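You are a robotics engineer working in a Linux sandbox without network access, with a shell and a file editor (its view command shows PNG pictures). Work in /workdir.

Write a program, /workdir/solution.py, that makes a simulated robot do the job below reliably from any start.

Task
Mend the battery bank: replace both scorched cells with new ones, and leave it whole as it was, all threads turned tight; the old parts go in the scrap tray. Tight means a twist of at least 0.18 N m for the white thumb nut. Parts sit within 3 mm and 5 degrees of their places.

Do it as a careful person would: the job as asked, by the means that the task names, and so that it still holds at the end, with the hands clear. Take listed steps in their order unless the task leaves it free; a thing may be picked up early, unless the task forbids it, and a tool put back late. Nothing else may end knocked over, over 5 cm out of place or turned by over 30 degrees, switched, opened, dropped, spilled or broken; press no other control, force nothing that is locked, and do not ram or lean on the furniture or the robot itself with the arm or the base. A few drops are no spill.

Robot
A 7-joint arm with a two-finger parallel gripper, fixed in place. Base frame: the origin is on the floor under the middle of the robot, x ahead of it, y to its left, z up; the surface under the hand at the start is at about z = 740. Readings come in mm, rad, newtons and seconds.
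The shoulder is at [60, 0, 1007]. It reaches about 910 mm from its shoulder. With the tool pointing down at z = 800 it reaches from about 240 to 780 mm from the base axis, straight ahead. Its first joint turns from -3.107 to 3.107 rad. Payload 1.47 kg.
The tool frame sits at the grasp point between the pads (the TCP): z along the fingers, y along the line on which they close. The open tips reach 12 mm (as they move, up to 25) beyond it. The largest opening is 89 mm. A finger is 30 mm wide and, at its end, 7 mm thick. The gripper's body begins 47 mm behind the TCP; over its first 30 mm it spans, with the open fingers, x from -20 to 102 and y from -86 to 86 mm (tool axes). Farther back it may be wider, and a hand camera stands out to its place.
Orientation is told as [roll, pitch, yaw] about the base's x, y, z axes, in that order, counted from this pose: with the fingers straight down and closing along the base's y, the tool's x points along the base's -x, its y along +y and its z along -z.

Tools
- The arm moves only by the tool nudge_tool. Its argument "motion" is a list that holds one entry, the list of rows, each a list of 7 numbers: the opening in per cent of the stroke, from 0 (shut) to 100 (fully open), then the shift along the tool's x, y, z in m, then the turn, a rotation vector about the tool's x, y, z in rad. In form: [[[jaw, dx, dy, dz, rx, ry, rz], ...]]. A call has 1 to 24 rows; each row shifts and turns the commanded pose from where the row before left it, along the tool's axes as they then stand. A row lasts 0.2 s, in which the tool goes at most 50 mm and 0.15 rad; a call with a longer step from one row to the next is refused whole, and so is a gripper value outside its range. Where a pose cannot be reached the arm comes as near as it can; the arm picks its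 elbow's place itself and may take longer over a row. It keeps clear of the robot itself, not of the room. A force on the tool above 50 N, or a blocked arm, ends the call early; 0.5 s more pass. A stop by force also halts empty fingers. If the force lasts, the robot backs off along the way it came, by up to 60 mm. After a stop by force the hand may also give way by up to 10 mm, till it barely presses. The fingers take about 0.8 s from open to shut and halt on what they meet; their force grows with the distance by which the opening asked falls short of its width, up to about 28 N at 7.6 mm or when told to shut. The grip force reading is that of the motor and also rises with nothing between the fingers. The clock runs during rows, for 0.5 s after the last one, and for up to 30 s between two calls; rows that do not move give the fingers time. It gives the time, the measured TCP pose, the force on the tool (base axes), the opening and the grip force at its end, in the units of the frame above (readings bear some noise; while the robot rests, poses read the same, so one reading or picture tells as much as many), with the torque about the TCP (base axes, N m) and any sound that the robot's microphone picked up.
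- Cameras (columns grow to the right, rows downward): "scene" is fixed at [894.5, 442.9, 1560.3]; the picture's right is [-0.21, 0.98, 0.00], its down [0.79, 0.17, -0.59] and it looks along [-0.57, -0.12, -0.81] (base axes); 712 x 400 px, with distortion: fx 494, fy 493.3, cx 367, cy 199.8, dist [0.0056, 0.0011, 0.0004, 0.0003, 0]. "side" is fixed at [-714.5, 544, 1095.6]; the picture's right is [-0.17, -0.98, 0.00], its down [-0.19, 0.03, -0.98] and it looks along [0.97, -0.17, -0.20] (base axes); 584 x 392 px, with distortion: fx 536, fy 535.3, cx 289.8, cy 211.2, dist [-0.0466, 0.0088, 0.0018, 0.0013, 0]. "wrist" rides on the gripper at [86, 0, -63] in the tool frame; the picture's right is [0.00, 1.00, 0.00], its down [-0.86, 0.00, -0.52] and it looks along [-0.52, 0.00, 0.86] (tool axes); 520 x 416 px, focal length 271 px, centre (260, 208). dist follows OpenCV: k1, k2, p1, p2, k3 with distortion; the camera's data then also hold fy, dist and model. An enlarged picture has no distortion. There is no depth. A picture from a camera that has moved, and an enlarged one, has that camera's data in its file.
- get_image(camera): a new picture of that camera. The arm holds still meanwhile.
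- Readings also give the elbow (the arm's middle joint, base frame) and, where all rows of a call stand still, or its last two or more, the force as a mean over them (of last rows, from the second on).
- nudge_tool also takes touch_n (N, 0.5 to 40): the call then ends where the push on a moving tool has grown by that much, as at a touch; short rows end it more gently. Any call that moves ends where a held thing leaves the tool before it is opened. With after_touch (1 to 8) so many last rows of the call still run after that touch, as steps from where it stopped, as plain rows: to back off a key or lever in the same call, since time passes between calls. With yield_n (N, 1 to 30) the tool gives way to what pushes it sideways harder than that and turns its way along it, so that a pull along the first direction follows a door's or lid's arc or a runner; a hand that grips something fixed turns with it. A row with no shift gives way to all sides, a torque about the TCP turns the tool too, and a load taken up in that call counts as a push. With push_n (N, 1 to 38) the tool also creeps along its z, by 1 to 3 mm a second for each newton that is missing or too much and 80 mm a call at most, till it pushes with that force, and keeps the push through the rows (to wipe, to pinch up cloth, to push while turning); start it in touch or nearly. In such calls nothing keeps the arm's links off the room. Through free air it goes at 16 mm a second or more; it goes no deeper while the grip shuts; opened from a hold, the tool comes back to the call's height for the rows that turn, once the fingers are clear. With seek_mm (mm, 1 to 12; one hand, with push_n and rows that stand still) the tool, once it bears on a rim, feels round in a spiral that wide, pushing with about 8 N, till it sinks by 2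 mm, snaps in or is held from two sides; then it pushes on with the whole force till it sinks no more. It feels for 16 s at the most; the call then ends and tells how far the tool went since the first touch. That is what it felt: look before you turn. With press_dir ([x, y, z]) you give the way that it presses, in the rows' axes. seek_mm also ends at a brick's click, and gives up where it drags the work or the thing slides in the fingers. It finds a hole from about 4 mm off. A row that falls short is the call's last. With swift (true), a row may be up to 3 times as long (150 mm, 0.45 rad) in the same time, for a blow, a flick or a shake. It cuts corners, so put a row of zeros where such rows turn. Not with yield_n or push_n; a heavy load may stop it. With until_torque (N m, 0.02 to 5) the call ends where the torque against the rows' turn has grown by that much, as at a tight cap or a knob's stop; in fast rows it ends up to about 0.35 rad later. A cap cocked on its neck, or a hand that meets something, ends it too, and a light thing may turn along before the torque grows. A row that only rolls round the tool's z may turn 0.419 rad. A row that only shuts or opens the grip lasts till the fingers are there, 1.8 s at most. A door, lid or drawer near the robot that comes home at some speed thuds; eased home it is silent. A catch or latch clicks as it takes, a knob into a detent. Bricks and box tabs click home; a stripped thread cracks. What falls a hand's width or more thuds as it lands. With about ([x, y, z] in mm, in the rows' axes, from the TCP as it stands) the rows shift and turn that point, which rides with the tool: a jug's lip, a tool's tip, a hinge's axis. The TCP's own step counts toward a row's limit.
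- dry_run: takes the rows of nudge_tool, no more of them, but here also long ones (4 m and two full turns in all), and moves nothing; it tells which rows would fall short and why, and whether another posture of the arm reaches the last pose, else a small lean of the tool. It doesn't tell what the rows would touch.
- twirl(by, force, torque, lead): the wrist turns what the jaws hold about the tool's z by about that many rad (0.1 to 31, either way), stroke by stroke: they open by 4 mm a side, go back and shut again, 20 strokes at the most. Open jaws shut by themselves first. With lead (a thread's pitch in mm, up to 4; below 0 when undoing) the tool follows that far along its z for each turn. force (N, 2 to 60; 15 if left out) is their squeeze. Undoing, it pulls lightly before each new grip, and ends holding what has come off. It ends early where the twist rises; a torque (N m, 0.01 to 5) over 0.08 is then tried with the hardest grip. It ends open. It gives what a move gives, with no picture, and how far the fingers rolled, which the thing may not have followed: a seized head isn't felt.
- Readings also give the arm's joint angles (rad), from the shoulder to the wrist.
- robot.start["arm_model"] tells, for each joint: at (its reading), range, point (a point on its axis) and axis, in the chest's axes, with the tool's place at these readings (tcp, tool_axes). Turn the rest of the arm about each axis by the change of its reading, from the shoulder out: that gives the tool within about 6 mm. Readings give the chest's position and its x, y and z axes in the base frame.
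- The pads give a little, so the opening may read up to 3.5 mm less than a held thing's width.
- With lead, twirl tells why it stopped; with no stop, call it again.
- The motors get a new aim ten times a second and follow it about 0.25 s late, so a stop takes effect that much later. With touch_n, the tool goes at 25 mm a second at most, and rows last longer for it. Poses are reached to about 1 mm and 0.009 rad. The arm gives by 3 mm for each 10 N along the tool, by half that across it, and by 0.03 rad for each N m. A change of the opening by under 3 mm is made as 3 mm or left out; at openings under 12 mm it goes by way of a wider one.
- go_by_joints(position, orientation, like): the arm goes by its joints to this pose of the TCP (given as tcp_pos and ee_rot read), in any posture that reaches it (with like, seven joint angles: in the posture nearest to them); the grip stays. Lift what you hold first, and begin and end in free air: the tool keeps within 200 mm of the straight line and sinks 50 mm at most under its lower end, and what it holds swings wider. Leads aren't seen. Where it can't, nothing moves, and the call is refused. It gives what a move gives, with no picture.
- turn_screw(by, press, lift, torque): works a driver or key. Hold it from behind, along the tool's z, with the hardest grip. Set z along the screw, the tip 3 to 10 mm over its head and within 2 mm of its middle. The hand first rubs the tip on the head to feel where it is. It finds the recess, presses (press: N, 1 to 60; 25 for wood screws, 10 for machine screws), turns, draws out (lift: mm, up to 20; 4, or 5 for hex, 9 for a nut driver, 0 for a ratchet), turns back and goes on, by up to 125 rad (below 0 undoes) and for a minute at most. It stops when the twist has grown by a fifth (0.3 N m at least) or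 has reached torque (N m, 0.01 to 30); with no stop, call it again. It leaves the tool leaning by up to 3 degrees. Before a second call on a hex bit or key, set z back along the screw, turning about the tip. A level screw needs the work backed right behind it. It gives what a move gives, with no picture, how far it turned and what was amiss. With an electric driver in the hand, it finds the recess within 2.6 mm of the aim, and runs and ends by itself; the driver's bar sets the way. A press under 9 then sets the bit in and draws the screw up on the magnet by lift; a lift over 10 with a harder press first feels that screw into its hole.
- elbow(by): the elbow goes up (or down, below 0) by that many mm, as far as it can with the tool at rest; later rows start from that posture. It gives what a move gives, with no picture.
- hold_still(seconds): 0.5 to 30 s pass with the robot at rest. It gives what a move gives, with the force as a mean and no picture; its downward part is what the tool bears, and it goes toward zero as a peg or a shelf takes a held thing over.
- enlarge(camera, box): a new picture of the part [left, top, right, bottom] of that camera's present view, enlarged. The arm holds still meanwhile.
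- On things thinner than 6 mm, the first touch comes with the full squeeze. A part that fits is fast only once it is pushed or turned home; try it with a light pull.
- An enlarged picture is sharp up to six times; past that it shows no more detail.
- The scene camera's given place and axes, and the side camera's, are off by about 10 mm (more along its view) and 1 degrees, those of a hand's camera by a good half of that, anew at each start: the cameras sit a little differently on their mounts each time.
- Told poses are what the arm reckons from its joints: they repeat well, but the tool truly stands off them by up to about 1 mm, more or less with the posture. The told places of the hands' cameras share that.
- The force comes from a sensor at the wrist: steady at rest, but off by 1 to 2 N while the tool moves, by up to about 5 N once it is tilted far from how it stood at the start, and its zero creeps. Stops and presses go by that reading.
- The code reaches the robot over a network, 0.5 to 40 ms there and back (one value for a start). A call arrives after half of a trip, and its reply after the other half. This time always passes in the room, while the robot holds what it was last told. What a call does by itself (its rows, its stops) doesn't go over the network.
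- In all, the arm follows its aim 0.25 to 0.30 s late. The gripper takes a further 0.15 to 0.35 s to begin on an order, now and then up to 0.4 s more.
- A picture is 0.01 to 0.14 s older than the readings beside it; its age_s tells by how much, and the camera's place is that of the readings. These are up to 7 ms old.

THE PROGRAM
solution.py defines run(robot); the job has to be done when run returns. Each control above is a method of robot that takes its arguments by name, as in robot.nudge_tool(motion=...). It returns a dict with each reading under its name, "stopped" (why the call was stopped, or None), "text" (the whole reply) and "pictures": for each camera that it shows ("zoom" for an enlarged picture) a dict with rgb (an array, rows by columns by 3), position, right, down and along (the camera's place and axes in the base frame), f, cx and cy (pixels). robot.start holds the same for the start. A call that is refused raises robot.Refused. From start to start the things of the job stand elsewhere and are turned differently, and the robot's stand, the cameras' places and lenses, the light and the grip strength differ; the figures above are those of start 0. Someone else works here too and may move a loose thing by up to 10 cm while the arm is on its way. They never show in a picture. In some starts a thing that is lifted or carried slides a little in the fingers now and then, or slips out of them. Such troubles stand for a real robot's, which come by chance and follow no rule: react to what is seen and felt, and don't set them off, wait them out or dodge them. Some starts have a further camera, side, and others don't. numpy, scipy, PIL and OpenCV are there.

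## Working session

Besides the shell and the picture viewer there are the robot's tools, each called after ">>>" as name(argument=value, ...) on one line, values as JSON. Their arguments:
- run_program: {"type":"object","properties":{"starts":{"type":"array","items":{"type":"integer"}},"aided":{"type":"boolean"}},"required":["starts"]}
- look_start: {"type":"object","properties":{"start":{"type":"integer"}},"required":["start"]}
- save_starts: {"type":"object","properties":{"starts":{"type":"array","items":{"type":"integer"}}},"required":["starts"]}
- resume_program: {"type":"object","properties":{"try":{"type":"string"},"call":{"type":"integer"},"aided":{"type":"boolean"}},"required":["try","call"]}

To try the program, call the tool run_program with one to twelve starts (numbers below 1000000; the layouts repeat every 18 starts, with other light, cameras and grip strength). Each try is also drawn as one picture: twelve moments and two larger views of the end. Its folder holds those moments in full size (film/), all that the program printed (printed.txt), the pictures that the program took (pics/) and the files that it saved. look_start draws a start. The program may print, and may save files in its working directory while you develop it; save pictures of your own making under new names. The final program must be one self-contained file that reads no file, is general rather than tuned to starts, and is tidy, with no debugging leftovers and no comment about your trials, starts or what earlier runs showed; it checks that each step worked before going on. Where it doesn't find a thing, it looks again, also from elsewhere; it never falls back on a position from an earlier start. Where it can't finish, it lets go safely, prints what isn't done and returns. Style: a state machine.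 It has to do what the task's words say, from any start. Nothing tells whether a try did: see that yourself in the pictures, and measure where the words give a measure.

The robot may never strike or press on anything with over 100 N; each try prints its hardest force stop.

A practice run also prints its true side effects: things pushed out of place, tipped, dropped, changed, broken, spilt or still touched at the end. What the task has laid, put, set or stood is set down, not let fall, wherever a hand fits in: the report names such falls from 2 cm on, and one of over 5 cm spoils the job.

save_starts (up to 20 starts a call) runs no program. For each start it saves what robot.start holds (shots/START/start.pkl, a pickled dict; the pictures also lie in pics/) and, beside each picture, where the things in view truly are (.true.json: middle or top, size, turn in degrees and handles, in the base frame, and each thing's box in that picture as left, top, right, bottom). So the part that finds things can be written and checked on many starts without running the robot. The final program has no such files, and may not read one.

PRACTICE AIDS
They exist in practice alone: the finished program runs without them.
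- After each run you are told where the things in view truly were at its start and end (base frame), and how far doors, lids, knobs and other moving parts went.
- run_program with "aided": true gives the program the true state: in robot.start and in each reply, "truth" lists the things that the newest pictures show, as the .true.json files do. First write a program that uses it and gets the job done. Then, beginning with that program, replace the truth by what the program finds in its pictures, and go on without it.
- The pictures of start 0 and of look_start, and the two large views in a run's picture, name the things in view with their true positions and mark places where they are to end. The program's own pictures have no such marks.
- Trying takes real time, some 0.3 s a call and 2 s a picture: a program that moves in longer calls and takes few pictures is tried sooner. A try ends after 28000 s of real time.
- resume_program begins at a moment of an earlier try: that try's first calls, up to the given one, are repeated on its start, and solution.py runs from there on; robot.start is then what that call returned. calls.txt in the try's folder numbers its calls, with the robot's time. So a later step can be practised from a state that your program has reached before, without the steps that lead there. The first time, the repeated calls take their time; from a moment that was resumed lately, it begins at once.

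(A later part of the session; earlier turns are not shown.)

```bash
cd /workdir; sed -n 860,1290p solution.py
```

```text
                         for cell in cells)]

    def fit(self, thing, views, guess, spread, **options):
        """Match a thing to pictures, with all else that is known as possibly hiding it."""
        shape = self.bank_shape() if thing is self.bank else thing.shape
        riders = [part for part in self.parts if part.carrier is thing]
        others = self.placed(thing, *riders) + [(part.shape, guess @ part.local) for part in riders]
        return match(views, shape, guess, spread, others, **options)

    def fit_at_rest(self, thing, views, guess, leeway, least_seen=0.65):
        """Match a thing that may be shifted by about `leeway` along what bears it."""
        turning = leeway * (0.007 if thing.is_big else 0.03 * (abs(guess[2, 2]) < 0.95))
        return self.fit(thing, views, guess, [leeway, leeway, 0, 0, 0, turning], least_seen=least_seen)

    def fit_freely(self, thing, views, guess):
        """Match a part that may lean on something."""
        turning = [0.3, 0.04, 0.02] if thing.is_big else [0.2, 0.2, 0]
        return self.fit(thing, views, guess, [3, 3, 3, *turning], pivot=guess @ frame(thing.shape[0].middle),
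                        least_seen=0.55)

    def share_seen(self, thing, view, pose):
        outline = Outline(view, thing.shape, pose, self.placed(thing))
        return outline.weights.sum() / outline.length

    def is_still_there(self, thing, leeway=4.0, least_fit=GOOD_FIT):
        """Look closely at a thing and put its noted place right. A part that is gone is lost.

        A part that has been lost and then found again at this very place is just hard to see.
        """
        view = self.look_at(thing, 2.5 * leeway)
        pose, quality = self.fit_at_rest(thing, [view], thing.pose, leeway, 0.3)
        if thing in self.spares:
            quality += end_mark(view, thing.shape, pose)
        if quality > GOOD_FIT:
            thing.put(pose, thing.carrier)
        elif thing.times_lost_at(thing.pose) == 1:
            return True
        elif quality <= least_fit and thing in self.parts:
            thing.refute()
        return quality > GOOD_FIT

    def refine(self, thing, leeway=4.0):
        if not self.is_still_there(thing, leeway):
            raise Trouble(f'the {thing.name} is not where it was')

    def refine_held(self):
        """See how the load sits in the fingers; it may have slid down or tipped between them."""
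        thing, tool = self.held, self.arm.pose
        view = self.look_at(thing, 18)
        pivot = level(place(tool, [0, 0, 15]), heading(tool[:3, 1]) - np.pi / 2)
        pose, quality = self.fit(thing, [view], thing.pose, [0.4, 0.2, 0.3, 0.002, 0.004, 0.003], pivot=pivot)
        slid = self.fit(thing, [view], thing.pose, [0.3, 0.2, 9, 0.002, 0.008, 0.003], pivot=pivot)
        if slid[1] > max(quality + 0.1, 0.3):
            pose, quality = slid
        if quality < 0.35:
            tipped = self.fit(thing, [view], thing.pose, [4, 0.2, 14, 0.002, 0.3, 0.003], pivot=pivot)
            pose = tipped[0] if tipped[1] > quality + 0.25 else pose
        thing.put(pose, self.arm)

    def is_bare(self, points):
        """At which of these points an overview shows bare table."""
        return np.any([view.is_wood(points) for view in self.overviews], axis=0)

    def litter(self):
        """Points in the tray at which the first overview shows something that is not accounted for."""
        view = self.overviews[0]
        points = place(self.tray.pose, [(x, y, TRAY_FLOOR + 9) for x in range(-56, 57, 4) for y in range(-44, 45, 4)])
        pixels, known = view.pixels(points), Boxes([*self.placed(self.tray), *view.fingers], grown=2.0)
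        return points[view.shows(pixels) & (view.sample(RED, pixels) < 0.1) & ~known.hide(points, view.pose[:3, 3])]

    def guesses(self, thing, view):
        """Poses at which a patch of the picture might be the thing."""
        maps, table = view.maps, self.table
        if thing is self.bank:
            mask = cv2.morphologyEx((np.maximum(maps[GREY], maps[ORANGE]) > 0.5).astype(np.uint8),
                                    cv2.MORPH_OPEN, np.ones((15, 15)))
            return [self.facing_robot(shifted(blob, -UP * 35)) for blob in view.blobs(mask, table + 35, 12e3, 45e3)]
        if thing is self.tray:
            return [shifted(blob, -UP * 20) @ level((0, 0, 0), yaw)
                    for blob in view.blobs(maps[RED] > 0.5, table + 20, 7e3, 35e3) for yaw in (0, np.pi / 2)]
        if thing is self.holder:
            holes = [blob[:3, 3] for blob in view.blobs(maps[DARK] > 1.2, table + 20, 150, 800)]
            return [level((a + b) / 2 - UP * 20, heading(b - a)) for a, b in combinations(holes, 2)
                    if 30 < np.linalg.norm(b - a) < 46]
        if thing is self.lid:
            return [blob @ frame((x, 0, -8)) for floor in (0, SOCKET_FLOOR, LID_SEAT, STUD_TIP)
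                    for blob in view.blobs(maps[ORANGE] > 0.5, table + floor + 8, 3e3, 16e3)
                    for x in range(-60, 61, 15)]
        if thing in self.nuts:
            masks = [(maps[PALE] > 0.7) & (maps[GREY] > 0.5), maps[BRASS] > 0.5]
            areas, yaws = (70, 1300), np.arange(8) * np.pi / 4
        else:
            masks = [maps[BLUE] > 0.5 if thing.shape is NEW_CELL else (maps[DARK] > 1.2) & (maps[RED] < 0.7)]
            areas, yaws = (150, 3500), (0, np.pi)
        unknown = ~view.cover(self.placed(thing))
        masks += [mask & unknown for mask in masks]
        blobs = list({blob.tobytes(): blob for mask in masks for blob in view.blobs(mask, table + 10, *areas)}.values())
        postures = [turn(UP * yaw) @ turn([0, tip, 0])
                    for yaw, tip in [(0, 0), (0, np.pi), *((yaw, np.pi / 2) for yaw in yaws)]]
        return [guess for blob in blobs for posture in postures
                for guess in self.along_sight(thing, view, blob @ frame(axes=posture) @ frame(-thing.shape[0].middle))]

    def along_sight(self, thing, view, pose):
        """The poses that look like this one in a view, one for each height that may bear the thing."""
        middle = place(pose, thing.shape[0].middle)
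        rise = middle[2] - place(pose, thing.hull)[:, 2].min()
        return [shifted(pose, view.points(view.pixels(middle), self.table + floor + rise) - middle)
                for floor in (0, TRAY_FLOOR, 12, 20, SOCKET_FLOOR, NUT_SEAT)]

    def facing_robot(self, pose):
        """A level pose, turned round if need be so that its y points away from the robot."""
        away = pose[:3, 1] @ (pose[:3, 3] - self.arm.shoulder) > 0
        return pose if away else pose @ level((0, 0, 0), np.pi)

    def is_possible(self, thing, pose, play):
        """Whether a thing can be within `play` of this pose: on the bench, borne, and inside no other."""
        x, y, _ = self.in_bank_frame(pose)
        if abs(x) > 500 or not -200 < y < 300:
            return False
        if thing not in self.parts:
            return True
        middle = frame(place(pose, thing.shape[0].middle))
        if any(apart(seat, middle) < 3.5 and abs(middle[2, 3] - seat[2, 3] - thing.shape[0].middle[2]) < 14
               for seat in self.free_seats(thing)):
            return True
        solids = [*self.placed(thing), (TABLE_TOP, self.bank.pose), *self.walls]
        gap = Boxes([(thing.shape, pose)]).distance(Boxes(solids))
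        sole = Boxes([(thing.shape, shifted(pose, -UP * play))], grown=-3.0)
        return gap > -play - 2 and sole.distance(self.obstacles(thing)) < 3

    def rank(self, thing, views, fits, play):
        """The possible ones of some fits, the best first, each as its score and its pose."""
        scored = [(quality + np.mean([end_mark(view, thing.shape, pose) for view in views] or [0])
                   - 0.1 * thing.times_lost_at(pose), pose)
                  for pose, quality in fits if quality > 0.22 and self.is_possible(thing, pose, play)]
        return sorted(scored, key=lambda pair: -pair[0])

    def examine(self, thing, guesses):
        """Judge some guesses at one spot in close pictures. Returns the thing's pose there, or None.

        A part is seen from three sides, which tells how high it lies and whether it leans.
        """
        views = [self.look_at(thing, 22, guesses)]
        ranked = self.rank(thing, views, [self.fit_at_rest(thing, views, guess, 3) for guess in guesses], 8)
        if thing in self.parts and ranked and ranked[0][0] > 0.35:
            guesses = [pose for score, pose in ranked[:8] if score > ranked[0][0] - 0.3]
            station, middle = self.arm.aim, place(guesses[0], thing.shape[0].middle)
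            for side in (-100, 100):
                self.travel(self.overhead(middle + side * self.bank.pose[:3, 0], self.yaw))
                views.append(self.look_at(thing, 22, guesses))
            self.travel(station)
            leaning = [self.fit_freely(thing, views, guess) for guess in guesses]
            fits = [*(self.fit_at_rest(thing, views, guess, 2, 0.55) for guess in guesses),
                    *((pose, quality - 0.08) for pose, quality in leaning)]
            best = max(quality for _, quality in fits)
            ranked = self.rank(thing, views, [fit for fit in fits if fit[1] > best - 0.2], 3)
        return ranked[0][1] if ranked and ranked[0][0] > SURE_FIT else None

    def find(self, thing):
        """Look for a thing in the newest overview and examine whatever looks a little like it."""
        overview = self.overviews[-1]
        guesses = self.guesses(thing, overview) + ([] if thing.last_pose is None else [thing.last_pose])
        if thing in self.parts:
            guesses += [shifted(seat, UP * THREAD_LENGTH / 2 * (thing in self.nuts)) for seat in self.free_seats(thing)]
        fits = [self.fit_at_rest(thing, [overview], guess, 7)
                for guess in guesses if self.is_possible(thing, guess, 12)]
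        likely = [pose for _, pose in self.rank(thing, [], fits, 8)]
        for _ in range(6):
            if not likely:
                break
            pixels = overview.pixels(np.array([place(pose, thing.shape[0].middle) for pose in likely]))
            radius = max(thing.shape[0].half.max(), 15) * overview.scale(likely[0][:3, 3])
            near = np.linalg.norm(pixels - pixels[0], axis=1) < radius
            pose = self.examine(thing, [pose for pose, yes in zip(likely, near) if yes])
            if pose is not None:
                self.settle(thing, pose)
                return True
            likely = [pose for pose, yes in zip(likely, near) if not yes]
        return False

    def account_for(self, thing):
        """Check a thing's place in the newest overview, or else search it. Returns whether it is seen."""
        if thing.local is not None and self.share_seen(thing, self.overviews[-1], thing.pose) > 0.6:
            if self.is_still_there(thing, least_fit=0.3):
                return True
        if thing in self.parts and (thing.local is not None or len(self.overviews) < 2):
            return False
        return self.find(thing)

    def measure_walls(self):
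        """Find the leaflet's lower edge and the bench's end, where the overviews stop showing wood."""
        x, y = np.meshgrid(np.arange(-400, 640, 8.0), np.arange(-100, 330, 2.0))
        grid = place(self.bank.pose, np.stack([x, y, 0 * x], -1))
        covered = np.any([view.shows(view.pixels(grid)) for view in self.overviews], axis=0) & ~self.is_bare(grid)
        end = x[0][(x[0] > 300) & (covered[:100].mean(0) > 0.6)].min(initial=x.max()) - 8
        runs = np.lib.stride_tricks.sliding_window_view(covered & (y > 60) & (x < end), 20, axis=0).all(-1)
        rows, columns = np.nonzero(runs[1:] & ~runs[:-1])
        edge = np.array(sorted(zip(x[0, columns], y[rows + 1, 0])))
        lines = [level([*point, 0], angle) for point in edge for angle in np.arange(-0.7, 0.7, 0.02)]
        on_lines = [edge[np.abs((edge - line[:2, 3]) @ line[:2, 1]) < 4] for line in lines]
        line, points = max(zip(lines, on_lines), key=lambda pair: len(pair[1]), default=(None, []))
        if len(points) < 15:
            self.set_walls(frame((0, 280, 0)), 900, end)
        else:
            self.set_walls(frame([*(points[0] + points[-1]) / 2, 0], line[:3, :3]),
                           np.linalg.norm(points[-1] - points[0]) / 2 + 25, end)

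    def survey(self):
        """Look over the bench until the bank, the tray and every loose part are accounted for.

        The holder or a scorched cell may stay unseen; that does not keep the bank from being mended.
        What lies jumbled in the tray is taken for such a cell.
        """
        unseen = [self.bank, self.tray, self.holder, *(part for part in self.parts if part.carrier is not self.bank)]
        self.overviews = []
        for x, y in ((-110, 10), (170, 10), (30, 120), (30, -90), (-280, -40), (300, 120), (300, -90)):
            self.travel(self.overhead(self.at(x, y, 0), self.yaw))
            if self.arm.jaw < 100:
                self.arm.open(STROKE_WIDTH)
            self.overviews.append(self.look())
            if len(self.overviews) == 2:
                self.measure_walls()
            unseen = [thing for thing in unseen if not self.account_for(thing)]
            if not unseen and len(self.overviews) > 1:
                return
        missing = [thing.name for thing in unseen
                   if thing not in (self.holder, *self.scorched) and (thing.local is None or thing not in self.parts)]
        if missing:
            raise Trouble('not found: ' + ', '.join(missing))
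        for cell in self.scorched:
            litter = self.litter()
            if cell.local is None and len(litter) > 12:
                along = np.linalg.svd(litter - litter.mean(0))[2][0]
                cell.put(frame(litter.mean(0), turn(swing(UP, along))) @ frame(-cell.shape[0].middle), self.tray)


class Handling(Bench):
    """Picking things up and setting them down."""

    def grip_on(self, thing, span, yaw, lean, offset):
        """A grip as deep as the thing allows, and so far off its middle."""
        handle = place(thing.pose, thing.handle)
        low, high = handle.min(0), handle.max(0)
        middle = (low + high)[:2] / 2 + offset * np.array([np.cos(yaw), np.sin(yaw)])
        tips = max(high[2] - GRIP_DEPTH, low[2] + TIP_CLEARANCE)
        rise, sine = (high[2] - tips) / 2, abs(np.sin(lean))
        aside = (15 - rise * sine) * abs(lean) / HALF_LEAN
        contact = [-np.sign(lean) * aside, 0, fingertip(span) - (rise - sine * (15 - aside)) / np.cos(lean)]
        return Grip(tool_pose([*middle, tips + rise], yaw, lean) @ frame(-np.array(contact)), span)

    def grips(self, thing, leans):
        """The grips that can take the thing, the handiest first.

        Over a lying thing, a lean above 0 brings the hand toward the thing's top end. Long
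        things are taken across; only if the lean is free to choose also by their two ends.
        """
        pose, width = thing.pose, thing.width
        if thing is self.lid:
            yaw, length = self.yaw + wrap(2 * (heading(pose[:3, 0]) - self.yaw)) / 2, np.ptp(thing.handle[:, 0])
            across = [self.grip_on(thing, width, yaw + flip, 0, 0) for flip in (0, np.pi) if abs(pose[2, 1]) < 0.12]
        elif abs(pose[2, 2]) > 0.96:
            yaws = self.yaw - np.radians([0, 15, -15, 30, -30, *range(45, 226, 15)])
            return [self.grip_on(thing, width, yaw, lean, offset)
                    for offset in ((0, 8, -8) if leans is ANY_LEAN else (0,)) for lean in leans for yaw in yaws]
        else:
            yaw, length = heading(pose[:3, 2]), np.ptp(thing.handle[:, 2])
            across = [self.grip_on(thing, width, yaw + flip, lean * side, share * length * side)
                      for share in (0, 0.17, -0.17, 0.34, -0.34) for lean in leans if share >= 0 or lean < HALF_LEAN
                      for flip, side in ((0, 1), (np.pi, -1))]
        return across + [self.grip_on(thing, length, yaw + flip, lean, offset)
                         for offset in (0, 6, -6, 10, -10, 13, -13) for lean in leans
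                         for flip in (np.pi / 2, -np.pi / 2) if leans is ANY_LEAN]

    def hover_pose(self, thing, grip):
        """The grip pose drawn back until the fingertips are well above the thing, all of it in view."""
        back = (thing.corners[:, 2].max() + 56 - grip[2, 3]) / -grip[2, 2]
        return grip @ frame((35 * thing.is_big * abs(grip[:3, 0] @ thing.pose[:3, 0]), 0, -max(back, 45)))

    def choose_grip(self, thing, leans):
        """The first grip with room to spare, else the roomiest that fits at all, else None.

        The arm must be able to lift a loose thing over the bank with it.
        """
        obstacles, walls = self.obstacles(thing), Boxes(self.walls)
        best, most = None, -1.5 if leans is ANY_LEAN else 0.8
        for grip in self.grips(thing, leans):
            hover = self.hover_pose(thing, grip.pose)
            lifted = shifted(grip.pose, UP * 125 * (thing.carrier is not self.bank))
            if all(map(self.arm.reaches, (grip.pose, hover, lifted))):
                poses, gap = self.arm.line(hover, grip.pose, 15.0), grip.span + FINGER_ROOM
                room = min(self.room(poses, obstacles, gap), self.room(poses, walls, gap) - 2)
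                if room > most + 0.5:
                    best, most = grip, room
                if most > 2:
                    break
        return best

    def approach(self, thing, leans=(0,)):
        """Hover over the thing with open fingers and look at it. Returns the tool pose to grip it."""
        for _ in range(3):
            grip = self.choose_grip(thing, leans)
            if grip is None:
                raise Trouble(f'the hand cannot get at the {thing.name}')
            known, thing.span = thing.pose, grip.span
            self.arm.open(thing.span + FINGER_ROOM)
            self.travel(self.hover_pose(thing, grip.pose))
            self.refine(self.bank if thing.carrier is self.bank else thing)
            if apart(known, thing.pose) < 5:
                return thing.pose @ inverse(known) @ grip.pose
        raise Trouble(f'the {thing.name} does not keep its place')

    def lower_onto(self, thing, grip):
        self.arm.move(shifted(grip, grip[:3, 2] * ((self.arm.aim[:3, 3] - grip[:3, 3]) @ grip[:3, 2])), within=0.9)
        if self.arm.feel(grip[:3, 3] - self.arm.aim[:3, 3], 4.0) and self.arm.miss(grip) > 3:
            raise Trouble(f'the fingers met something on the way to the {thing.name}')

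    def close_on(self, thing):
        self.arm.close()
        if abs(self.arm.gap - thing.span) > 3.5:
            thing.refute()
            raise Trouble(f'the fingers missed the {thing.name}')

    def take_up(self, thing):
        """Note that the thing rides in the fingers now, which have centred it."""
        thing.put(thing.pose, self.arm)
        thing.local[1, 3] -= place(thing.local, thing.shape[0].middle)[1]

    def pick(self, thing, leans=(0,), lift=25.0):
        self.lower_onto(thing, self.approach(thing, leans))
        self.close_on(thing)
        self.take_up(thing)
        if self.arm.feel(UP * lift, 6.0):
            self.check_grip()
            raise Trouble(f'the {thing.name} sticks')
        self.check_grip()

    def let_go(self):
        """Open the fingers and draw them back over the thing that they held."""
        thing, grip = self.held, self.arm.aim
        self.settle(thing, thing.pose)
        self.arm.open(thing.span + FINGER_ROOM)
        self.arm.move(self.hover_pose(thing, grip), 15.0)

    def carry_pose(self, thing, middle, yaw, lean):
        """The tool pose that holds the middle of a thing in the fingers at a point."""
        return tool_pose(middle, yaw, lean) @ frame(-place(thing.local, thing.shape[0].middle))

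    def lean_for(self, thing, tipped):
        """The tool's lean at which the axis of a thing in the fingers is tipped so far."""
        axis = thing.local[:3, 2]
        if abs(axis[1]) > 0.7:
            return 0.0
        return min((wrap(np.arctan2(axis[0], -axis[2]) + side * tipped) for side in (1, -1)), key=abs)

    def resting_pose(self, thing, spot, yaw, lean):
        """The tool pose at which a thing in the fingers just rests on a level spot."""
        pose = self.carry_pose(thing, spot, yaw, lean)
        corners = place(pose @ thing.local, thing.hull)
        tips = place(pose, np.vstack([part.corners for part in finger_shape(thing.span)]))
        return shifted(pose, UP * (spot[2] - min(corners[:, 2].min(), tips[:, 2].min() - 1.5)))

    def places(self, thing, spots, postures, room, kept_free=()):
        """The tool poses, for spots and pairs of yaw and lean, at which a thing can be set down."""
        obstacles, walls = Boxes([*self.placed(self.held), *kept_free]), Boxes(self.walls)
        gap, load = thing.span + FINGER_ROOM, [(thing.shape, thing.local)]
        for spot in spots:
            for yaw, lean in postures:
                pose = self.resting_pose(thing, spot, self.yaw + yaw, lean)
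                poses = [shifted(pose, UP * 8), shifted(pose, UP * 70),
                         self.hover_pose(thing.double(pose @ thing.local), pose)]
                if (all(map(self.arm.reaches, [pose, *poses])) and self.room(poses, obstacles, gap, load) > room
                        and self.room(poses, walls, gap) > 8):
                    yield pose

    def parking_pose(self, thing, near, tipped=0.0, yaws=(0,), kept_free=(), suits=lambda pose: True):
        """The tool pose that sets a thing on bare table before the bank, near a point of its frame."""
        spots = sorted(((x, y) for x in range(-300, 361, 15) for y in range(-165, -64, 10)),
                       key=lambda spot: np.hypot(spot[0] - near[0], 2 * (spot[1] - near[1])))
        postures = [(yaw, self.lean_for(thing, tipped)) for yaw in yaws]
        for room in (14, 7):
            for pose in self.places(thing, (self.at(x, y, 0) for x, y in spots), postures, room, kept_free):
                ring = thing.round_about(pose @ thing.local, 1.6 * room, self.table)
                if self.is_bare(np.linspace(ring.mean(0), ring, 8)).all() and suits(pose @ thing.local):
                    return pose
        raise Trouble(f'there is no room to set the {thing.name} down')

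    def set_down(self, pose, floor):
        """Lower the load until it touches a level floor, at about this tool pose, and let go."""
        thing = self.held
        self.travel(shifted(pose, UP * (SLIDE_ROOM + 8)))
        touched = self.arm.feel(-UP * (SLIDE_ROOM + 14))
        self.check_grip()
        if not touched:
            raise Trouble(f'nothing bears the {thing.name} where it was to be set down')
        thing.put(thing.at_rest(thing.pose, floor), self.arm)
        self.let_go()

    def park(self, near=None, **options):
        """Set the load down before the bank, by default at about the x where it is."""
        near = near or (self.in_bank_frame(self.held.pose)[0], -105)
        self.set_down(self.parking_pose(self.held, near, **options), self.table)

    def make_handy(self, thing):
        """Shift or stand up a part until it is upright where the hand can take it from above.

        A lying part is taken with the hand leant one way and set down with it leant the other.
        """
        for _ in range(6):
            tipped = np.pi / 2 * round(tilt(thing.pose) / (np.pi / 2))
            handy = self.choose_grip(thing, (HALF_LEAN,) if tipped else (0,)) is not None
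            if handy and not tipped:
                return
            self.pick(thing, (HALF_LEAN,) if handy else ANY_LEAN)
            self.refine_held()
            tipped -= np.pi / 2 * handy
            self.park(tipped=tipped, yaws=ANY_YAW, suits=lambda pose: self.choose_grip(
                thing.double(pose), (HALF_LEAN,) if tipped else (0,)) is not None)
        raise Trouble(f'the {thing.name} could not be stood up')

    def insert(self, seat_index, entry, rest):
        """Bring the load over its seat and lower it in. Returns False if it hangs askew."""
        thing = self.held
        for attempt in range(4):
            lookout = self.bank.pose[:3, :3] @ (0, -80 * thing.is_big, entry + SLIDE_ROOM + 10)
            self.travel(shifted(self.seated_pose(seat_index), lookout))
            self.refine(self.bank)
            self.refine_held()
            goal = self.seated_pose(seat_index)
            if tilt(goal @ frame(axes=FINGERS_DOWN)) > 0.12:
                return False
            self.arm.move(shifted(goal, UP * (entry + 12)), 10.0, within=0.6)
```

```bash
cd /workdir; sed -n 1290,1712p solution.py
```

```text
            self.arm.move(shifted(goal, UP * (entry + 12)), 10.0, within=0.6)
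            self.arm.feel(-UP * (entry + 15))
            height = self.height_over(seat_index)
            if rest + SEAT_PLAY < height < entry - 4:
                self.arm.feel(-UP * (height + 2), 8.0, step=2.0)
                height = self.height_over(seat_index)
            if height > rest + SEAT_PLAY:
                self.arm.seek(3 + attempt)
                height = self.height_over(seat_index)
            if height <= rest + SEAT_PLAY:
                return True
            self.arm.feel(UP * (entry + 8), 8.0)
        raise Trouble(f'the {thing.name} does not go into its place')

    def seated_pose(self, seat_index):
        thing = self.held
        middle = place(self.seats(thing)[seat_index], thing.shape[0].middle)
        return self.carry_pose(thing, middle, self.yaw, self.lean_for(thing, 0.0))

    def height_over(self, seat_index):
        self.check_grip()
        self.refine_held()
        return self.held.pose[2, 3] - self.seats(self.held)[seat_index][2, 3]


# --------------------------------------------------------------------------------------- job

STROKE = 3.8
LEAD = PITCH * STROKE / (2 * np.pi)
LEAST_TWIST, FULL_TWIST, LAST_TURN = 0.22, 0.3, 0.15
LID_PARK = (0, -125)
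MOST_TROUBLES = 24


class Job(Handling):
    """The state machine. Each state does one step and returns the state that comes next."""

    def __init__(self, robot):
        super().__init__(robot)
        self.search_views, self.searched, self.interrupted = [], [], None

    def run(self):
        state, troubles = self.plan_search, 0
        while state is not None:
            try:
                state = state()
            except (Trouble, self.robot.Refused) as trouble:
                troubles += 1
                print(f'{state.__name__}: {trouble}')
                if troubles > MOST_TROUBLES:
                    return self.give_up()
                if state != self.recover:
                    self.interrupted = state
                state = self.recover
        print('The battery bank is mended.')

    # Getting to know the bench

    def lid_in(self, view):
        """The pose and fit quality of the closed bank, as told by its lid in one picture."""
        fits = [match([view], BOLTED_LID, shifted(blob, -UP * 8), [12, 12, 10, 0, 0, 0.05])
                for blob in view.blobs(view.maps[ORANGE] > 0.5, self.table + NUT_SEAT, 3e3, 30e3)]
        pose, quality = max(fits, key=lambda fit: fit[1], default=(np.eye(4), 0.0))
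        return self.facing_robot(shifted(pose, UP * (self.table - pose[2, 3]))), quality

    def plan_search(self):
        """Begin the search for the bank with what all the cameras showed at the start."""
        self.search_views = [View(picture, Camera()) for picture in self.robot.start['pictures'].values()]
        self.searched = []
        return self.locate

    def next_station(self):
        """The likeliest place of the bank that has not been searched, or None.

        That is where the pictures so far show the lid's colour, or else amid bare table. No other
        place is tried, for a wall may stand there.
        """
        x, y = np.meshgrid(*[np.arange(-900, 901, 10.0)] * 2)
        grid = np.stack([x, y, 0 * x], -1) + [*self.arm.shoulder[:2], self.table]
        orange = sum(view.is_orange(grid + UP * NUT_SEAT) * 1.0 for view in self.search_views)
        wood = np.any([view.is_wood(grid) for view in self.search_views], axis=0) * 1.0
        scores = (10 * gaussian_filter(orange, 4) + gaussian_filter(wood, 10)) * (np.abs(np.hypot(x, y) - 580) < 160)
        for station in self.searched:
            scores *= np.linalg.norm(grid - station[:3, 3], axis=-1) > 150
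        spot = grid.reshape(-1, 3)[scores.argmax()]
        return level(spot, heading(spot - self.arm.shoulder) - np.pi / 2) if scores.max() > 0.85 else None

    def locate(self):
        """Look down from the next station. What may be the bank is looked at again from right above."""
        station = self.next_station()
        if station is None:
            raise Trouble('the battery bank was not found')
        self.searched.append(station)
        for _ in range(3):
            lookout = self.overhead(station[:3, 3], heading(station[:3, 0]))
            if not self.arm.reaches(lookout):
                break
            self.arm.move(lookout, touch_n=12.0)
            self.arm.right_elbow()
            view = self.look()
            view.learn_colours()
            self.search_views.append(view)
            pose, quality = self.lid_in(view)
            if quality > SURE_FIT and apart(pose, station) < 60:
                self.bank.put(pose)
                self.set_walls(frame((0, 100, 0)), 900, 400)
                for kind in ([self.lid], self.nuts, self.scorched + self.sound):
                    for thing, seat in zip(kind, self.seats(kind[0])):
                        thing.put(seat, self.bank)
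                return self.calibrate
            if quality < GOOD_FIT:
                break
            station = pose
        return self.locate

    def calibrate(self):
        """Work out how the wrist camera sits on the hand, from views of the nuts and a touch on the lid."""
        sightings = []
        for x, y, z, yaw in ((0, -30, 225, -90), (40, -35, 240, -180), (98, 0, 170, -180), (98, 0, 170, -90),
                             (-98, 0, 170, -90), (-40, -35, 240, 0), (-98, 0, 170, 0)):
            self.travel(self.within_reach(tool_pose(self.at(x, y, z), self.yaw + np.radians(yaw))))
            leeway = 10.0 if len(sightings) < 4 else 4.0
            for index, nut in enumerate(self.nuts):
                if apart(nut.pose, self.arm.pose) < 160:
                    view = self.look_at(nut, 2.5 * leeway)
                    pose, quality = self.fit(nut, [view], nut.pose, [leeway] * 3 + [0, 0, 0])
                    if quality > GOOD_FIT:
                        sightings.append((view, index, view.pixels(place(pose, UP * NUT_HEIGHT))))
            self.solve_mount(sightings, 10.0)
        self.arm.close()
        handle = NUT_SEAT - 8 + LID_HEIGHT + fingertip(0)
        self.travel(tool_pose(self.at(0, 0, handle + 30), self.yaw))
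        if not self.arm.feel(-UP * 65, 2.5):
            raise Trouble('the lid was not felt where it was seen')
        self.table = self.arm.pose[2, 3] - handle
        self.arm.move(shifted(self.arm.aim, UP * 25))
        if len(sightings) < 6 or self.solve_mount(sightings, 0.05) > 0.8:
            raise Trouble('the views of the nuts do not agree')
        return self.look_round

    def solve_mount(self, sightings, height_doubt):
        """Fit the camera's mount and the bank's pose to the sightings. Returns the usual error."""
        def errors(values):
            self.camera.mount = values[:6]
            bank = level(values[6:9], values[9])
            tops = place(bank, [(x, 0, NUT_SEAT + NUT_HEIGHT) for x in STUDS])
            seen = [(view.points(pixel, tops[index, 2]) - tops[index])[:2] for view, index, pixel in sightings]
            return np.concatenate([*seen, values[:3] / 25, values[3:6] / 0.04, (values[6:] - known) / doubt])

        known = np.array([*self.bank.pose[:2, 3], self.table, self.yaw])
        doubt = np.array([200, 200, 4 * height_doubt, 2])
        values = least_squares(errors, [*self.camera.mount, *known], loss='soft_l1', f_scale=0.5,
                               x_scale=[1, 1, 1, 0.01, 0.01, 0.01, 1, 1, 1, 0.01]).x
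        self.bank.put(level(values[6:9], values[9]))
        self.table = values[8]
        return np.median(np.abs(errors(values)[:2 * len(sightings)])) if sightings else np.inf

    def look_round(self):
        self.survey()
        return self.undo_nut

    # Taking the bank apart

    def undo_nut(self):
        nut = next((nut for nut in self.nuts if nut.carrier is self.bank), None)
        if nut is None:
            return self.lift_lid
        self.grip_nut(nut, STROKE / 2)
        for stroke in range(1, 26):
            if self.turn_nut(nut, -STROKE):
                raise Trouble('the hand was stopped while undoing a nut')
            rise = min(stroke * LEAD, THREAD_LENGTH)
            if rise == THREAD_LENGTH:
                self.regrip(nut, -STROKE / 2, rise)
                if self.comes_off():
                    break
            self.regrip(nut, STROKE / 2, rise)
        else:
            raise Trouble('a nut does not come off')
        side = np.sign(self.in_bank_frame(nut.pose)[0])
        nut.put(level(self.arm.pose[:3, 3] - UP * (TIP_CLEARANCE + fingertip(nut.width)), self.yaw), self.arm)
        self.arm.feel(UP * 12, 6.0)
        self.check_grip()
        self.refine_held()
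        self.park((150 * side, -85), kept_free=self.room_for_lid())
        return self.undo_nut

    def grip_nut(self, nut, roll):
        """Take hold of a nut that is on its stud, with the last joint at this roll."""
        self.approach(nut)
        self.confirm(nut, THREAD_LENGTH)
        self.lower_onto(nut, self.nut_grip(nut, roll))
        self.close_on(nut)

    def nut_grip(self, nut, roll, rise=0.0):
        """The tool pose that holds a nut on its stud, the fingertips `rise` above their lowest."""
        height = self.table + NUT_SEAT + rise + TIP_CLEARANCE + fingertip(nut.width)
        return tool_pose([*nut.pose[:2, 3], height], self.arm.bearing(nut.pose) - np.pi - roll)

    def regrip(self, nut, roll, rise=0.0):
        arm, grip = self.arm, self.nut_grip(nut, roll, rise)
        arm.open(nut.width + FINGER_ROOM)
        arm.roll_to(roll)
        if arm.miss(grip) > 1.0:
            arm.move(grip, 4.0, within=1.0)
        self.close_on(nut)

    def turn_nut(self, nut, angle, step=ROW_ROLL, **options):
        """One stroke along the thread. Returns whether it was stopped.

        A nut held off its axis pushes the hand aside as it turns, which tells where the axis is.
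        """
        arm = self.arm
        before, unloaded = arm.pose[:3, 3], arm.force
        stopped = arm.roll(angle, LEAD * np.sign(angle), step, **options)
        if not stopped:
            axis = (before + arm.pose[:3, 3]) / 2 + 0.1 * (arm.force - unloaded)
            nut.put(shifted(nut.pose, (axis - nut.pose[:3, 3]) * (0.6, 0.6, 0)), self.bank)
        return stopped

    def comes_off(self):
        """Pull lightly at the gripped nut; if it is still on its thread, ease it back."""
        arm = self.arm
        start, height, unloaded = arm.aim, arm.pose[2, 3], arm.force[2]
        arm.feel(UP * 7, step=1.5)
        if arm.pose[2, 3] > height + 3.5 and arm.force[2] > unloaded - 2:
            return True
        arm.follow([start])
        return False

    def room_for_lid(self):
        """The lid's shape, placed where it is going to be set down."""
        double = self.lid.double(inverse(self.grips(self.lid, ())[0].pose) @ self.lid.pose)
        return [(LID, self.parking_pose(double, LID_PARK) @ double.local)]

    def lift_lid(self):
        if self.lid.carrier is self.bank:
            self.pick(self.lid, lift=STUD_TIP - LID_SEAT + 8)
            self.park(LID_PARK)
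        return self.read_cells

    def read_cells(self):
        """Tell the scorched cells from the sound ones by how blue their sides are."""
        for y, yaw in ((30, -90), (-60, -45), (10, -135)):
            self.travel(self.within_reach(tool_pose(self.at(0, y, 175), self.yaw + np.radians(yaw))))
            view = self.look(np.array([self.at(x, 0, z) for x in (-95, 95) for z in (30, 105)]))
            blueness = []
            for seat in self.seats(self.spares[0]):
                toward = heading(view.pose[:3, 3] - seat[:3, 3])
                side = seat[:3, 3] + np.array([(9 * np.cos(a), 9 * np.sin(a), z) for z in range(26, 52, 2)
                                               for a in toward + np.linspace(-0.7, 0.7, 7)])
                blueness.append(view.sample(BLUE, view.pixels(side)).mean())
            order = np.argsort(blueness)
            if blueness[order[2]] - blueness[order[1]] > 0.3:
                for cell, slot in zip(self.scorched + self.sound, order):
                    cell.put(self.seats(cell)[slot], self.bank)
                return self.scrap_cell
        raise Trouble('the two scorched cells cannot be told from the rest')

    def scrap_cell(self):
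        cell = next((cell for cell in self.scorched if cell.carrier is self.bank or self.is_stray(cell)), None)
        if cell is None:
            return self.fit_cell
        self.pick(cell, (0,) if cell.carrier is self.bank else ANY_LEAN, lift=SOCKET_RIM - SOCKET_FLOOR + 6)
        self.travel(shifted(self.tray_pose(), UP * 50))
        self.refine(self.tray, 6.0)
        self.refine_held()
        self.set_down(self.tray_pose(), self.table + TRAY_FLOOR)
        self.refine(cell)
        return self.scrap_cell

    def is_stray(self, cell):
        """Whether a cell lies loose at a known place where the hand can get at it."""
        return cell.carrier is None and cell.local is not None and self.choose_grip(cell, ANY_LEAN) is not None

    def tray_pose(self):
        """The tool pose that sets the load in the tray; it leans only where the arm needs it to."""
        cell = self.held
        spots = sorted((place(self.tray.pose, [x, y, TRAY_FLOOR]) for x in range(-36, 37, 12) for y in (-20, 0, 20)),
                       key=lambda spot: np.linalg.norm(spot - self.arm.shoulder))
        lean = self.lean_for(cell, np.pi / 2 * round(tilt(cell.pose) / (np.pi / 2)))
        for postures in ([(yaw, lean) for yaw in np.radians([0, -90, -45, -180])],
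                         [(-np.pi / 2, lean) for lean in (0.15, 0.3, 0.55)]):
            for pose in self.places(cell, spots, postures, 5):
                return pose
        raise Trouble('there is no room in the tray')

    # Putting it together again

    def fit_cell(self):
        loose = [cell for cell in self.spares if cell.carrier is not self.bank]
        if not loose:
            return self.close_lid
        cell = min(loose, key=lambda cell: apart(cell.pose, frame(self.arm.shoulder)))
        self.make_handy(cell)
        self.pick(cell)
        self.mount(SOCKET_RIM - SOCKET_FLOOR)
        return self.fit_cell

    def mount(self, entry, rest=0.0):
        """Put the load into the nearest free seat; if it hangs askew, set it aside instead.

        It begins to mate at `entry` above its seat and comes to rest at `rest` above it.
        """
        thing = self.held
        seat = min(self.free_seats(thing), key=lambda seat: apart(seat, thing.pose))
        index = int(np.argmin([apart(seat, other) for other in self.seats(thing)]))
        if self.insert(index, entry, rest):
            self.let_go()
            self.refine(self.bank, 6.0)
            self.confirm(thing, rest)
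        else:
            self.park()

    def confirm(self, thing, rest=0.0):
        """Look whether a part sits in its place in the bank, at most `rest` above its seat."""
        seat = min(self.seats(thing), key=lambda seat: apart(seat, thing.pose))
        guess = shifted(seat, UP * np.clip(thing.pose[2, 3] - seat[2, 3], 0, rest))
        view = self.look_at(thing, 12)
        pose, quality = self.fit(thing, [view], guess, [0.7, 0.7, 4, 0.01, 0.01, 0.005])
        rise = pose[2, 3] - seat[2, 3]
        if quality + end_mark(view, thing.shape, pose) < SURE_FIT or max(apart(pose, seat), rise - rest) > 3.5:
            thing.lose()
            raise Trouble(f'the {thing.name} does not sit in its place')
        thing.put(shifted(seat, [*(pose - seat)[:2, 3], np.clip(rise, 0, rest)]), self.bank)

    def close_lid(self):
        if self.lid.carrier is not self.bank:
            self.make_handy(self.lid)
            self.pick(self.lid)
            self.mount(STUD_TIP - LID_SEAT)
            return self.close_lid
        return self.fit_nut

    def fit_nut(self):
        arm = self.arm
        nut = next((nut for nut in self.nuts if not nut.tight), None)
        if nut is None:
            return self.finish
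        if nut.carrier is not self.bank:
            self.make_handy(nut)
            self.pick(nut)
            self.mount(STUD_TIP - NUT_SEAT, THREAD_LENGTH)
            return self.fit_nut
        self.grip_nut(nut, -STROKE / 2)
        self.run_down(nut)
        self.tighten(nut)
        arm.open(nut.width + FINGER_ROOM)
        arm.move(self.hover_pose(nut, arm.aim), 15.0)
        self.confirm(nut)
        nut.tight = True
        return self.fit_nut

    def run_down(self, nut):
        """Turn a nut down its stud until it bears on the lid."""
        rise = self.in_bank_frame(nut.pose)[2] - NUT_SEAT
        for stroke in range(1, 26):
            nearly_home = stroke * LEAD > rise - 2 * PITCH
            if self.turn_nut(nut, STROKE, 0.17 if nearly_home else ROW_ROLL, until_torque=0.12):
                return
            self.regrip(nut, -STROKE / 2)
        raise Trouble('a nut does not take to its thread')

    def tighten(self, nut):
        """Twist a nut home from a fresh, relaxed grip, and then a little more for good measure."""
        self.regrip(nut, -1.2)
        if not self.arm.roll(1.4, step=0.06, until_torque=LEAST_TWIST):
            raise Trouble('a nut does not get tight')
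        self.regrip(nut, -0.6)
        self.arm.roll(0.6, step=0.04, until_torque=FULL_TWIST)
        self.arm.roll(LAST_TURN, step=0.04)

    def finish(self):
        """Look over the bench once more and leave the hand high above it."""
        self.survey()
        if any(map(self.is_stray, self.scorched)):
            return self.scrap_cell
        if any(cell.carrier is not self.tray for cell in self.scorched):
            raise Trouble('a scorched cell is out of sight or out of reach')
        return None

    # When something goes wrong

    def free_hand(self):
        """Get the hand empty and out from among the things."""
        arm, thing = self.arm, self.held
        if thing is not None and arm.gap < thing.span - 5:
            thing.lose()
        elif thing is not None:
            arm.feel(UP * 25, 8.0)
            try:
                self.park(tipped=tilt(thing.pose), yaws=ANY_YAW)
            except Trouble:
                arm.feel(-UP * (arm.pose[2, 3] - self.table))
                thing.lose()
        if arm.jaw == 0:
            arm.open(arm.gap + FINGER_ROOM)
        if arm.pose[2, 3] < self.table + 165:
            arm.feel(-arm.aim[:3, 2] * 45, 8.0)

    def recover(self):
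        self.free_hand()
        if self.interrupted not in (self.locate, self.calibrate):
            self.survey()
            return self.interrupted
        self.arm.move(shifted(self.arm.aim, UP * max(self.table + 200 - self.arm.aim[2, 3], 0)))
        return self.locate if self.interrupted == self.locate and self.next_station() is not None else self.plan_search

    def give_up(self):
        try:
            self.free_hand()
        except (Trouble, self.robot.Refused) as trouble:
            print(f'give_up: {trouble}')
        undone = [f'{text} ({count})' for text, count in (
            ('scorched cells not in the tray', sum(cell.carrier is not self.tray for cell in self.scorched)),
            ('new cells not in the bank', sum(cell.carrier is not self.bank for cell in self.spares)),
            ('lid not on', int(self.lid.carrier is not self.bank)),
            ('nuts not tightened', sum(not nut.tight for nut in self.nuts))) if count]
        print('The job is not finished: ' + (', '.join(undone) or 'the last check failed') + '.')


def run(robot):
    Job(robot).run()
```

```bash
cd /workdir/dev; cp ../solution.py solution_038_final.bak; for f in p1_vision p2_arm p3_job; do cp $f.py $f.py.038; done; cat t16.py; echo ------; cat x_drop.py; echo ------; cat debug.py; echo -----; cat sum.py
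```

```text
# grips for a loose thing in a dumped state
import sys,pickle
src=open('/workdir/dev/main.py').read(); exec(src)
d=open('/workdir/dev/debug.py').read(); _S={}; exec(d[d.index('def _all'):d.index('for _n in _STATES')])
class R:
    class Refused(Exception): pass
    def __init__(s,st): s.start=st
def job(run,n=None):
    j=Job(R(pickle.load(open(f'/workdir/runs/{run}/start.pkl','rb')))); D=pickle.load(open(f'/workdir/runs/{run}/dumps.pkl','rb'))
    print(_restore(j,run,n or max(D))); j.arm.pose=j.arm.aim; j.arm.joints=[0]*7; return j
if __name__=='__main__':
    j=job(sys.argv[1]); t=j.parts[int(sys.argv[2])]; print(t.name,np.round(inverse(j.bank.pose)@t.pose,2))
    ob=j.obstacles(t); out=[]
    for g in j.grips(t,ANY_LEAN):
        h=j.hover_pose(t,g.pose); P=j.arm.line(h,g.pose,15); y,l=yaw_and_lean(g.pose)
        out.append((round(j.room(P,ob,g.span+14),1),round(g.span),round(np.degrees(wrap(y-j.yaw))),np.round(l@j.bank.pose[:3,:3],2).tolist(),all(map(j.arm.reaches,(g.pose,h,shifted(g.pose,UP*125)))),round(j.arm.roll_at(g.pose),2)))
    for o in sorted(out,reverse=True)[:8]: print(o)
------
MOST_TROUBLES=9
DROP_P={'lid':0.10,'thumb nut':0.3,'new cell':0.15,'scorched cell':0.08}
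SHIFT_P=0.0
MOST_DROPS=3
------


# ---- practice logging only
import builtins, time, pickle, traceback, sys
_LOG = open('log.txt', 'w')
def _log(*a): builtins.print(*a, file=_LOG, flush=True)
def print(*a):
    _log('PRINT', *a)
    if str(a[0]).startswith('The') or not DROP_P: builtins.print(*[str(x)[:150] for x in a])
_S = {'n': 0, 'truth': [], 'clock': 0, 'job': None, 'pics': 0}
_NAMES = {'battery bank': 'battery bank case', 'scrap tray': 'scrap tray', 'lid': 'orange contact lid', 'thumb nut': 'white thumb nut', 'new cell': 'blue cell', 'sound cell': 'blue cell', 'scorched cell': 'scorched cell', 'cell holder': 'cell holder'}
def _r(v, d=1): return str(np.round(np.asarray(v, float), d).tolist()).replace(' ', '')
class _Robot:
    def __init__(s, r): s._r = r; s.start = r.start; s.Refused = r.Refused
    def __getattr__(s, name):
        def f(**k):
            j = _S['job']
            if name == 'nudge_tool' and j is not None and j.held is not None and j.arm.jaw == 0 and 'seek_mm' not in k and not _S.get('busy') and _S.get('drops', 0) < MOST_DROPS:
                rows = [list(x) for x in k['motion'][0]]
                if np.abs(np.array(rows)[:, 1:4]).sum() > 0.01 and _RNG.random() < DROP_P.get(j.held.name, 0) * (0.08 if 'touch_n' in k else 1) * min(len(rows), 8) / 6:
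                    _S['busy'] = 1; _S['drops'] = _S.get('drops', 0) + 1; i = _RNG.integers(len(rows)); wide = (j.arm.gap + 3.5) / 0.89
                    for x in rows[i:]: x[0] = wide
                    _log('INJECT drop', j.held.name, 'from', _r(j.in_bank_frame(j.held.pose), 0), 'row', i, 'of', len(rows))
                    f(**{**k, 'motion': [rows[:i + 3]]}); r = dict(f(motion=[[[0, 0, 0, 0, 0, 0, 0]]])); _S['busy'] = 0
                    r['stopped'] = 'the held thing left the tool'
                    return r
            r = getattr(s._r, name)(**k); _S['n'] += 1
            if r.get('truth'):
                _S['truth'] = r['truth']
                for t in r['truth']:
                    if 'centre' in t and not any(nm == t['name'] and np.linalg.norm(np.subtract(c, t['centre'])) < 3 for nm, c in _S.setdefault('seen', {})): _S['seen'][t['name'], tuple(t['centre'])] = t
            if 'tcp_pos' in r:
                _S['clock'] = r['clock']; j = _S['job']; p = np.array(r['tcp_pos'], float)
                if j is not None and j.bank.local is not None: p = place(inverse(j.bank.pose), p)
                kk = ' '.join(f'{a}={b}' for a, b in k.items() if a != 'motion')
                extra = [l for l in r['text'].split('\n') if not l.startswith(('clock', 'tcp', 'ee_', 'force', 'moment', 'finger_gap', 'grip', 'chest', 'elbow', 'joint', 'mean', 'stopped'))]
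                _log(f"  #{_S['n']} t{r['clock']:.0f} n{len(k['motion'][0]) if 'motion' in k else name} {kk} p{_r(p)} q3 {r['joint angles'][2]:.1f} q7 {r['joint angles'][6]:.2f} F{_r(r['force'])} Mz{r['moment'][2]:.2f} gap{r['finger_gap']}", (r['stopped'] or '').replace('the force on the tool changed by as much as was asked', 'TOUCH').split('; the commanded')[0].split(': ', 1)[-1][:110], '|'.join(extra)[:200])
            return r
        return f
DROP_P = {}; SHIFT_P = 0; MOST_DROPS = 3; _RNG = np.random.default_rng()
_approach = Handling.approach
def _approach2(self, thing, *a, **k):
    if thing.carrier is None and _RNG.random() < SHIFT_P:
        for _ in range(100):
            an = _RNG.uniform(0, 7); d = _RNG.uniform(10, 100) * np.array([np.cos(an), np.sin(an), 0]); p = shifted(thing.pose, d)
            if Boxes([(thing.shape, p)]).distance(Boxes(self.placed(thing) + self.walls)) > 15:
                _log('INJECT shift', thing.name, _r(d)); thing.put(p); break
    return _approach(self, thing, *a, **k)
Handling.approach = _approach2
_survey = Bench.survey
def _survey2(self):
    _S['seen'] = {}
    try: _survey(self)
    finally:
        for (nm, c), t in _S['seen'].items():
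            p = place(inverse(self.bank.pose), c)
            if nm in _NAMES.values() and not (abs(p[1]) < 3 and abs(p[0]) < 102 and t['tilt'] < 4 and p[2] > 50): _log('   TRUE  ', nm, _r(p, 0), 'tilt', t['tilt'], 'yaw %.0f' % np.degrees(wrap(np.radians(t['yaw']) - self.yaw)))
        for t in (self.tray, self.holder, *self.parts):
            if t.carrier is not self.bank: _log('   BELIEF', t.name, None if t.local is None else (_r(place(inverse(self.bank.pose) @ t.pose, t.shape[0].middle), 0), 'tilt %.0f' % np.degrees(tilt(t.pose))))
Bench.survey = _survey2
_fit = Bench.fit
def _fit2(self, thing, views, guess, spread, **options):
    pose, q = _fit(self, thing, views, guess, spread, **options); view = views[0]; pivot = options
    caller = sys._getframe(1).f_code.co_name
    k = 1
    while caller in ('fit_at_rest', 'fit_freely', '<listcomp>', '<genexpr>'): k += 1; caller = sys._getframe(k).f_code.co_name
    if caller == 'find' or caller == 'examine' and q < 0.25: return pose, q
    if caller == 'examine': caller += str(len(views)) + 'F' * (spread[2] > 0)
    mark = np.mean([end_mark(v, thing.shape, pose) for v in views])
    zs = np.concatenate([p.corners[:, 2] for p in thing.shape]); mid = place(pose, [0, 0, 32.5 if 'cell' in thing.name else (zs.min() + zs.max()) / 2])
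    ts = [t for t in _S['truth'] if t['name'] == _NAMES[thing.name] and 'centre' in t]
    e = ''
    if ts:
        t = min(ts, key=lambda t: np.linalg.norm(t['centre'] - mid)); e = f"ERR{_r((mid - t['centre']) @ self.bank.pose[:3, :3])} ttilt {t['tilt']}"
        if thing in (self.bank, self.lid): e += f" dyaw {np.degrees(wrap(2 * (heading(pose[:3, 0]) - np.radians(t['yaw'])))) / 2:.1f}"
    if caller != 'calibrate' or q < 0.7: _log(f" FIT#{_S['n']} {caller} {thing.name} q{q:.2f} at{_r(self.in_bank_frame(pose))} tilt{np.degrees(tilt(pose)):.1f} d{_r((pose - guess)[:3, 3] @ self.bank.pose[:3, :3])} {e} m{mark:.2f}")
    shape = self.bank_shape() if thing is self.bank else thing.shape
    riders = [p for p in self.parts if p.carrier is thing]
    others = self.placed(thing, *riders) + [(p.shape, guess @ p.local) for p in riders]
    pk = lambda sh: [p.__dict__ for p in sh]
    _FITS.append(dict(n=_S['n'], caller=caller, name=thing.name, views=[(v.n, v.told, v.focal, v.centre, [(pk(s), p) for s, p in v.fingers]) for v in views], cam=dict(self.camera.__dict__), shape=pk(shape), guess=guess, spread=spread, pivot=pivot, others=[(pk(s), p) for s, p in others], pose=pose, q=q, truth=ts))
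    return pose, q
_FITS = []
Bench.fit = _fit2
_vinit = View.__init__
def _vinit2(self, *a, **k):
    _vinit(self, *a, **k); self.n = _S['n']
View.__init__ = _vinit2
def _wrap(cls, name):
    f = getattr(cls, name)
    def g(self, *a, **k):
        if name != 'solve_mount': _log(f"{name} #{_S['n']} t{_S['clock']:.0f}", *[x.name for x in a if isinstance(x, Thing)])
        if name in _STATES and name not in ('locate', 'calibrate', 'recover'): _dump(self, name)
        r = f(self, *a, **k)
        if name == 'solve_mount' and a[1] < 1: _log('  mount', _r(self.camera.mount, 3), 'table %.1f' % self.table, 'res', r, 'cast', _r(self.camera.cast, 2), 'light %.0f' % np.exp(self.camera.wood_light))
        return r
    g.__name__ = name; setattr(cls, name, g)
_STATES = 'locate calibrate look_round undo_nut lift_lid read_cells scrap_cell fit_cell close_lid fit_nut finish recover'.split()
_DUMPS = {}; RESUME = None
def _all(j): return [j.bank, j.tray, *j.parts, j.holder, j.arm]
def _dump(j, name):
    A = _all(j)
    _DUMPS[_S['n']] = dict(state=name, things=[(None if t.carrier is None else A.index(t.carrier), t.local, t.last_pose, t.tight) for t in A[:-1]], walls=[([p.__dict__ for p in sh], at) for sh, at in j.walls], cam=dict(j.camera.__dict__), table=j.table, aim=j.arm.aim, jaw=j.arm.jaw,
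        over=[dict(rgb=v.rgb, f=v.focal, cx=v.centre[0] + .5, cy=v.centre[1] + .5, position=v.told[:3, 3], right=v.told[:3, 0], down=v.told[:3, 1], along=v.told[:3, 2]) for v in j.overviews])
def _restore(j, run, n):
    d = pickle.load(open(f'/workdir/runs/{run}/dumps.pkl', 'rb'))[n]; A = _all(j); _S['n'] = n
    for t, (c, t.local, t.last_pose, t.tight) in zip(A, d['things']): t.carrier = None if c is None else A[c]
    j.camera.__dict__.update(d['cam']); j.table = d['table']; j.arm.aim = d['aim']; j.arm.jaw = d['jaw']; j.overviews = [View(p, j.camera) for p in d['over']]
    def mk(v): p = Part.__new__(Part); p.__dict__.update(v); return p
    j.walls = [([mk(p) for p in sh], at) for sh, at in d['walls']]
    return d['state']
for _n in _STATES + 'solve_mount pick park insert set_down make_handy run_down tighten survey'.split(): _wrap(Job, _n)
def run(robot):
    t = time.time()
    job = _S['job'] = None
    try:
        rb = _Robot(robot)
        if RESUME:
            s0 = pickle.load(open(f"/workdir/runs/{RESUME[0]}/start.pkl", 'rb')); now = rb.start; rb.start = s0
        else: pickle.dump({k: v for k, v in robot.start.items()}, open('start.pkl', 'wb'))
        job = _S['job'] = Job(rb)
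        if RESUME:
            pickle.dump(s0, open('start.pkl', 'wb')); job.arm.read(robot.hold_still(seconds=0.5)); st = _restore(job, *RESUME[:2]); _S['n'] += 1
            job.first_state = getattr(job, RESUME[2] if len(RESUME) > 2 else st)
        job.run()
    except Exception:
        _log(traceback.format_exc()); builtins.print(traceback.format_exc()[-600:])
    finally:
        pickle.dump(_FITS, open('fits.pkl', 'wb')); pickle.dump(_DUMPS, open('dumps.pkl', 'wb'))
        _log('real', time.time() - t, 'sim', _S['clock'])
-----
import sys,re,numpy as np
K={'blue cell':'new','new cell':'new','scorched cell':'old','orange contact lid':'lid','lid':'lid','white thumb nut':'nut','thumb nut':'nut','scrap tray':'tray','cell holder':'holder'}
for r in sys.argv[1:]:
    print('==',r); T=[];B=[];last=None;old=None;n='';rep=0
    def out(s):
        global last,rep
        if s==last: rep+=1; return
        if rep: print('   (x%d)'%(rep+1)); rep=0
        print(s); last=s
    for l in list(open(f'/workdir/runs/{r}/log.txt'))+['']:
        m=re.match(r'\s+TRUE\s+(.*?) (\[.*\]) tilt (\d+) yaw (\S+)',l)
        if m:
            if m[1] in K: T.append((K[m[1]],np.array(eval(m[2])),int(m[3]),m[4]))
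            continue
        m=re.match(r"\s+BELIEF (.*?) (None|\('(\[.*\])', 'tilt (\d+))",l)
        if m:
            if m[1] in K: B.append((K[m[1]],None if m[2]=='None' else np.array(eval(m[3])),m[4]))
            continue
        if T or B:
            ok=lambda t,b: b[1] is not None and t[0]==b[0] and np.linalg.norm((t[1]-b[1])[:2])<6 and abs(t[2]-int(b[2]))<12
            s=[f"T {t[0]}{t[1].astype(int).tolist()}t{t[2]}y{t[3]}"+('' if any(ok(t,b) for b in B) else '!') for t in T if t[2]>4 or not any(ok(t,b) for b in B) and t[0]!='tray']
            s+=[f"B {b[0]}"+('None' if b[1] is None else f"{b[1].astype(int).tolist()}t{b[2]}") for b in B if not any(ok(t,b) for t in T) and not(b[0] in('tray','holder') and b[1] is not None)]
            key=re.sub(r'[-\d]','',' '.join(s))
            if s and key!=old: out('    '+n+' '+' | '.join(s).replace(', ',','))
            old=key; T=[];B=[]
        if l.startswith('survey'): n=l.split()[1]
        if l.startswith(('INJECT','PRINT','Traceback')) and 'left the tool' not in l: out(l.strip()[:120])
```

```bash
cd /workdir; cat runs/038_start218/printed.txt; ls runs/038_start218; ls runs/026_start58; grep -n -i "cannot get\|Trouble\|slipped" runs/026_start58/printed.txt | head -20
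```

```text
undo_nut: a move was stopped: stopped in row 5: the held thing left the tool; the commanded pose is now the measured one
fit_nut: the thumb nut is not where it was
fit_nut: a move was stopped: stopped in row 5: the held thing left the tool; the commanded pose is now the measured one
The battery bank is mended.
calls.txt
film
film.png
pics
printed.txt
solution.py
calls.txt
dumps.pkl
film
film.png
fits.pkl
log.txt
pics
printed.txt
solution.py
start.pkl
```

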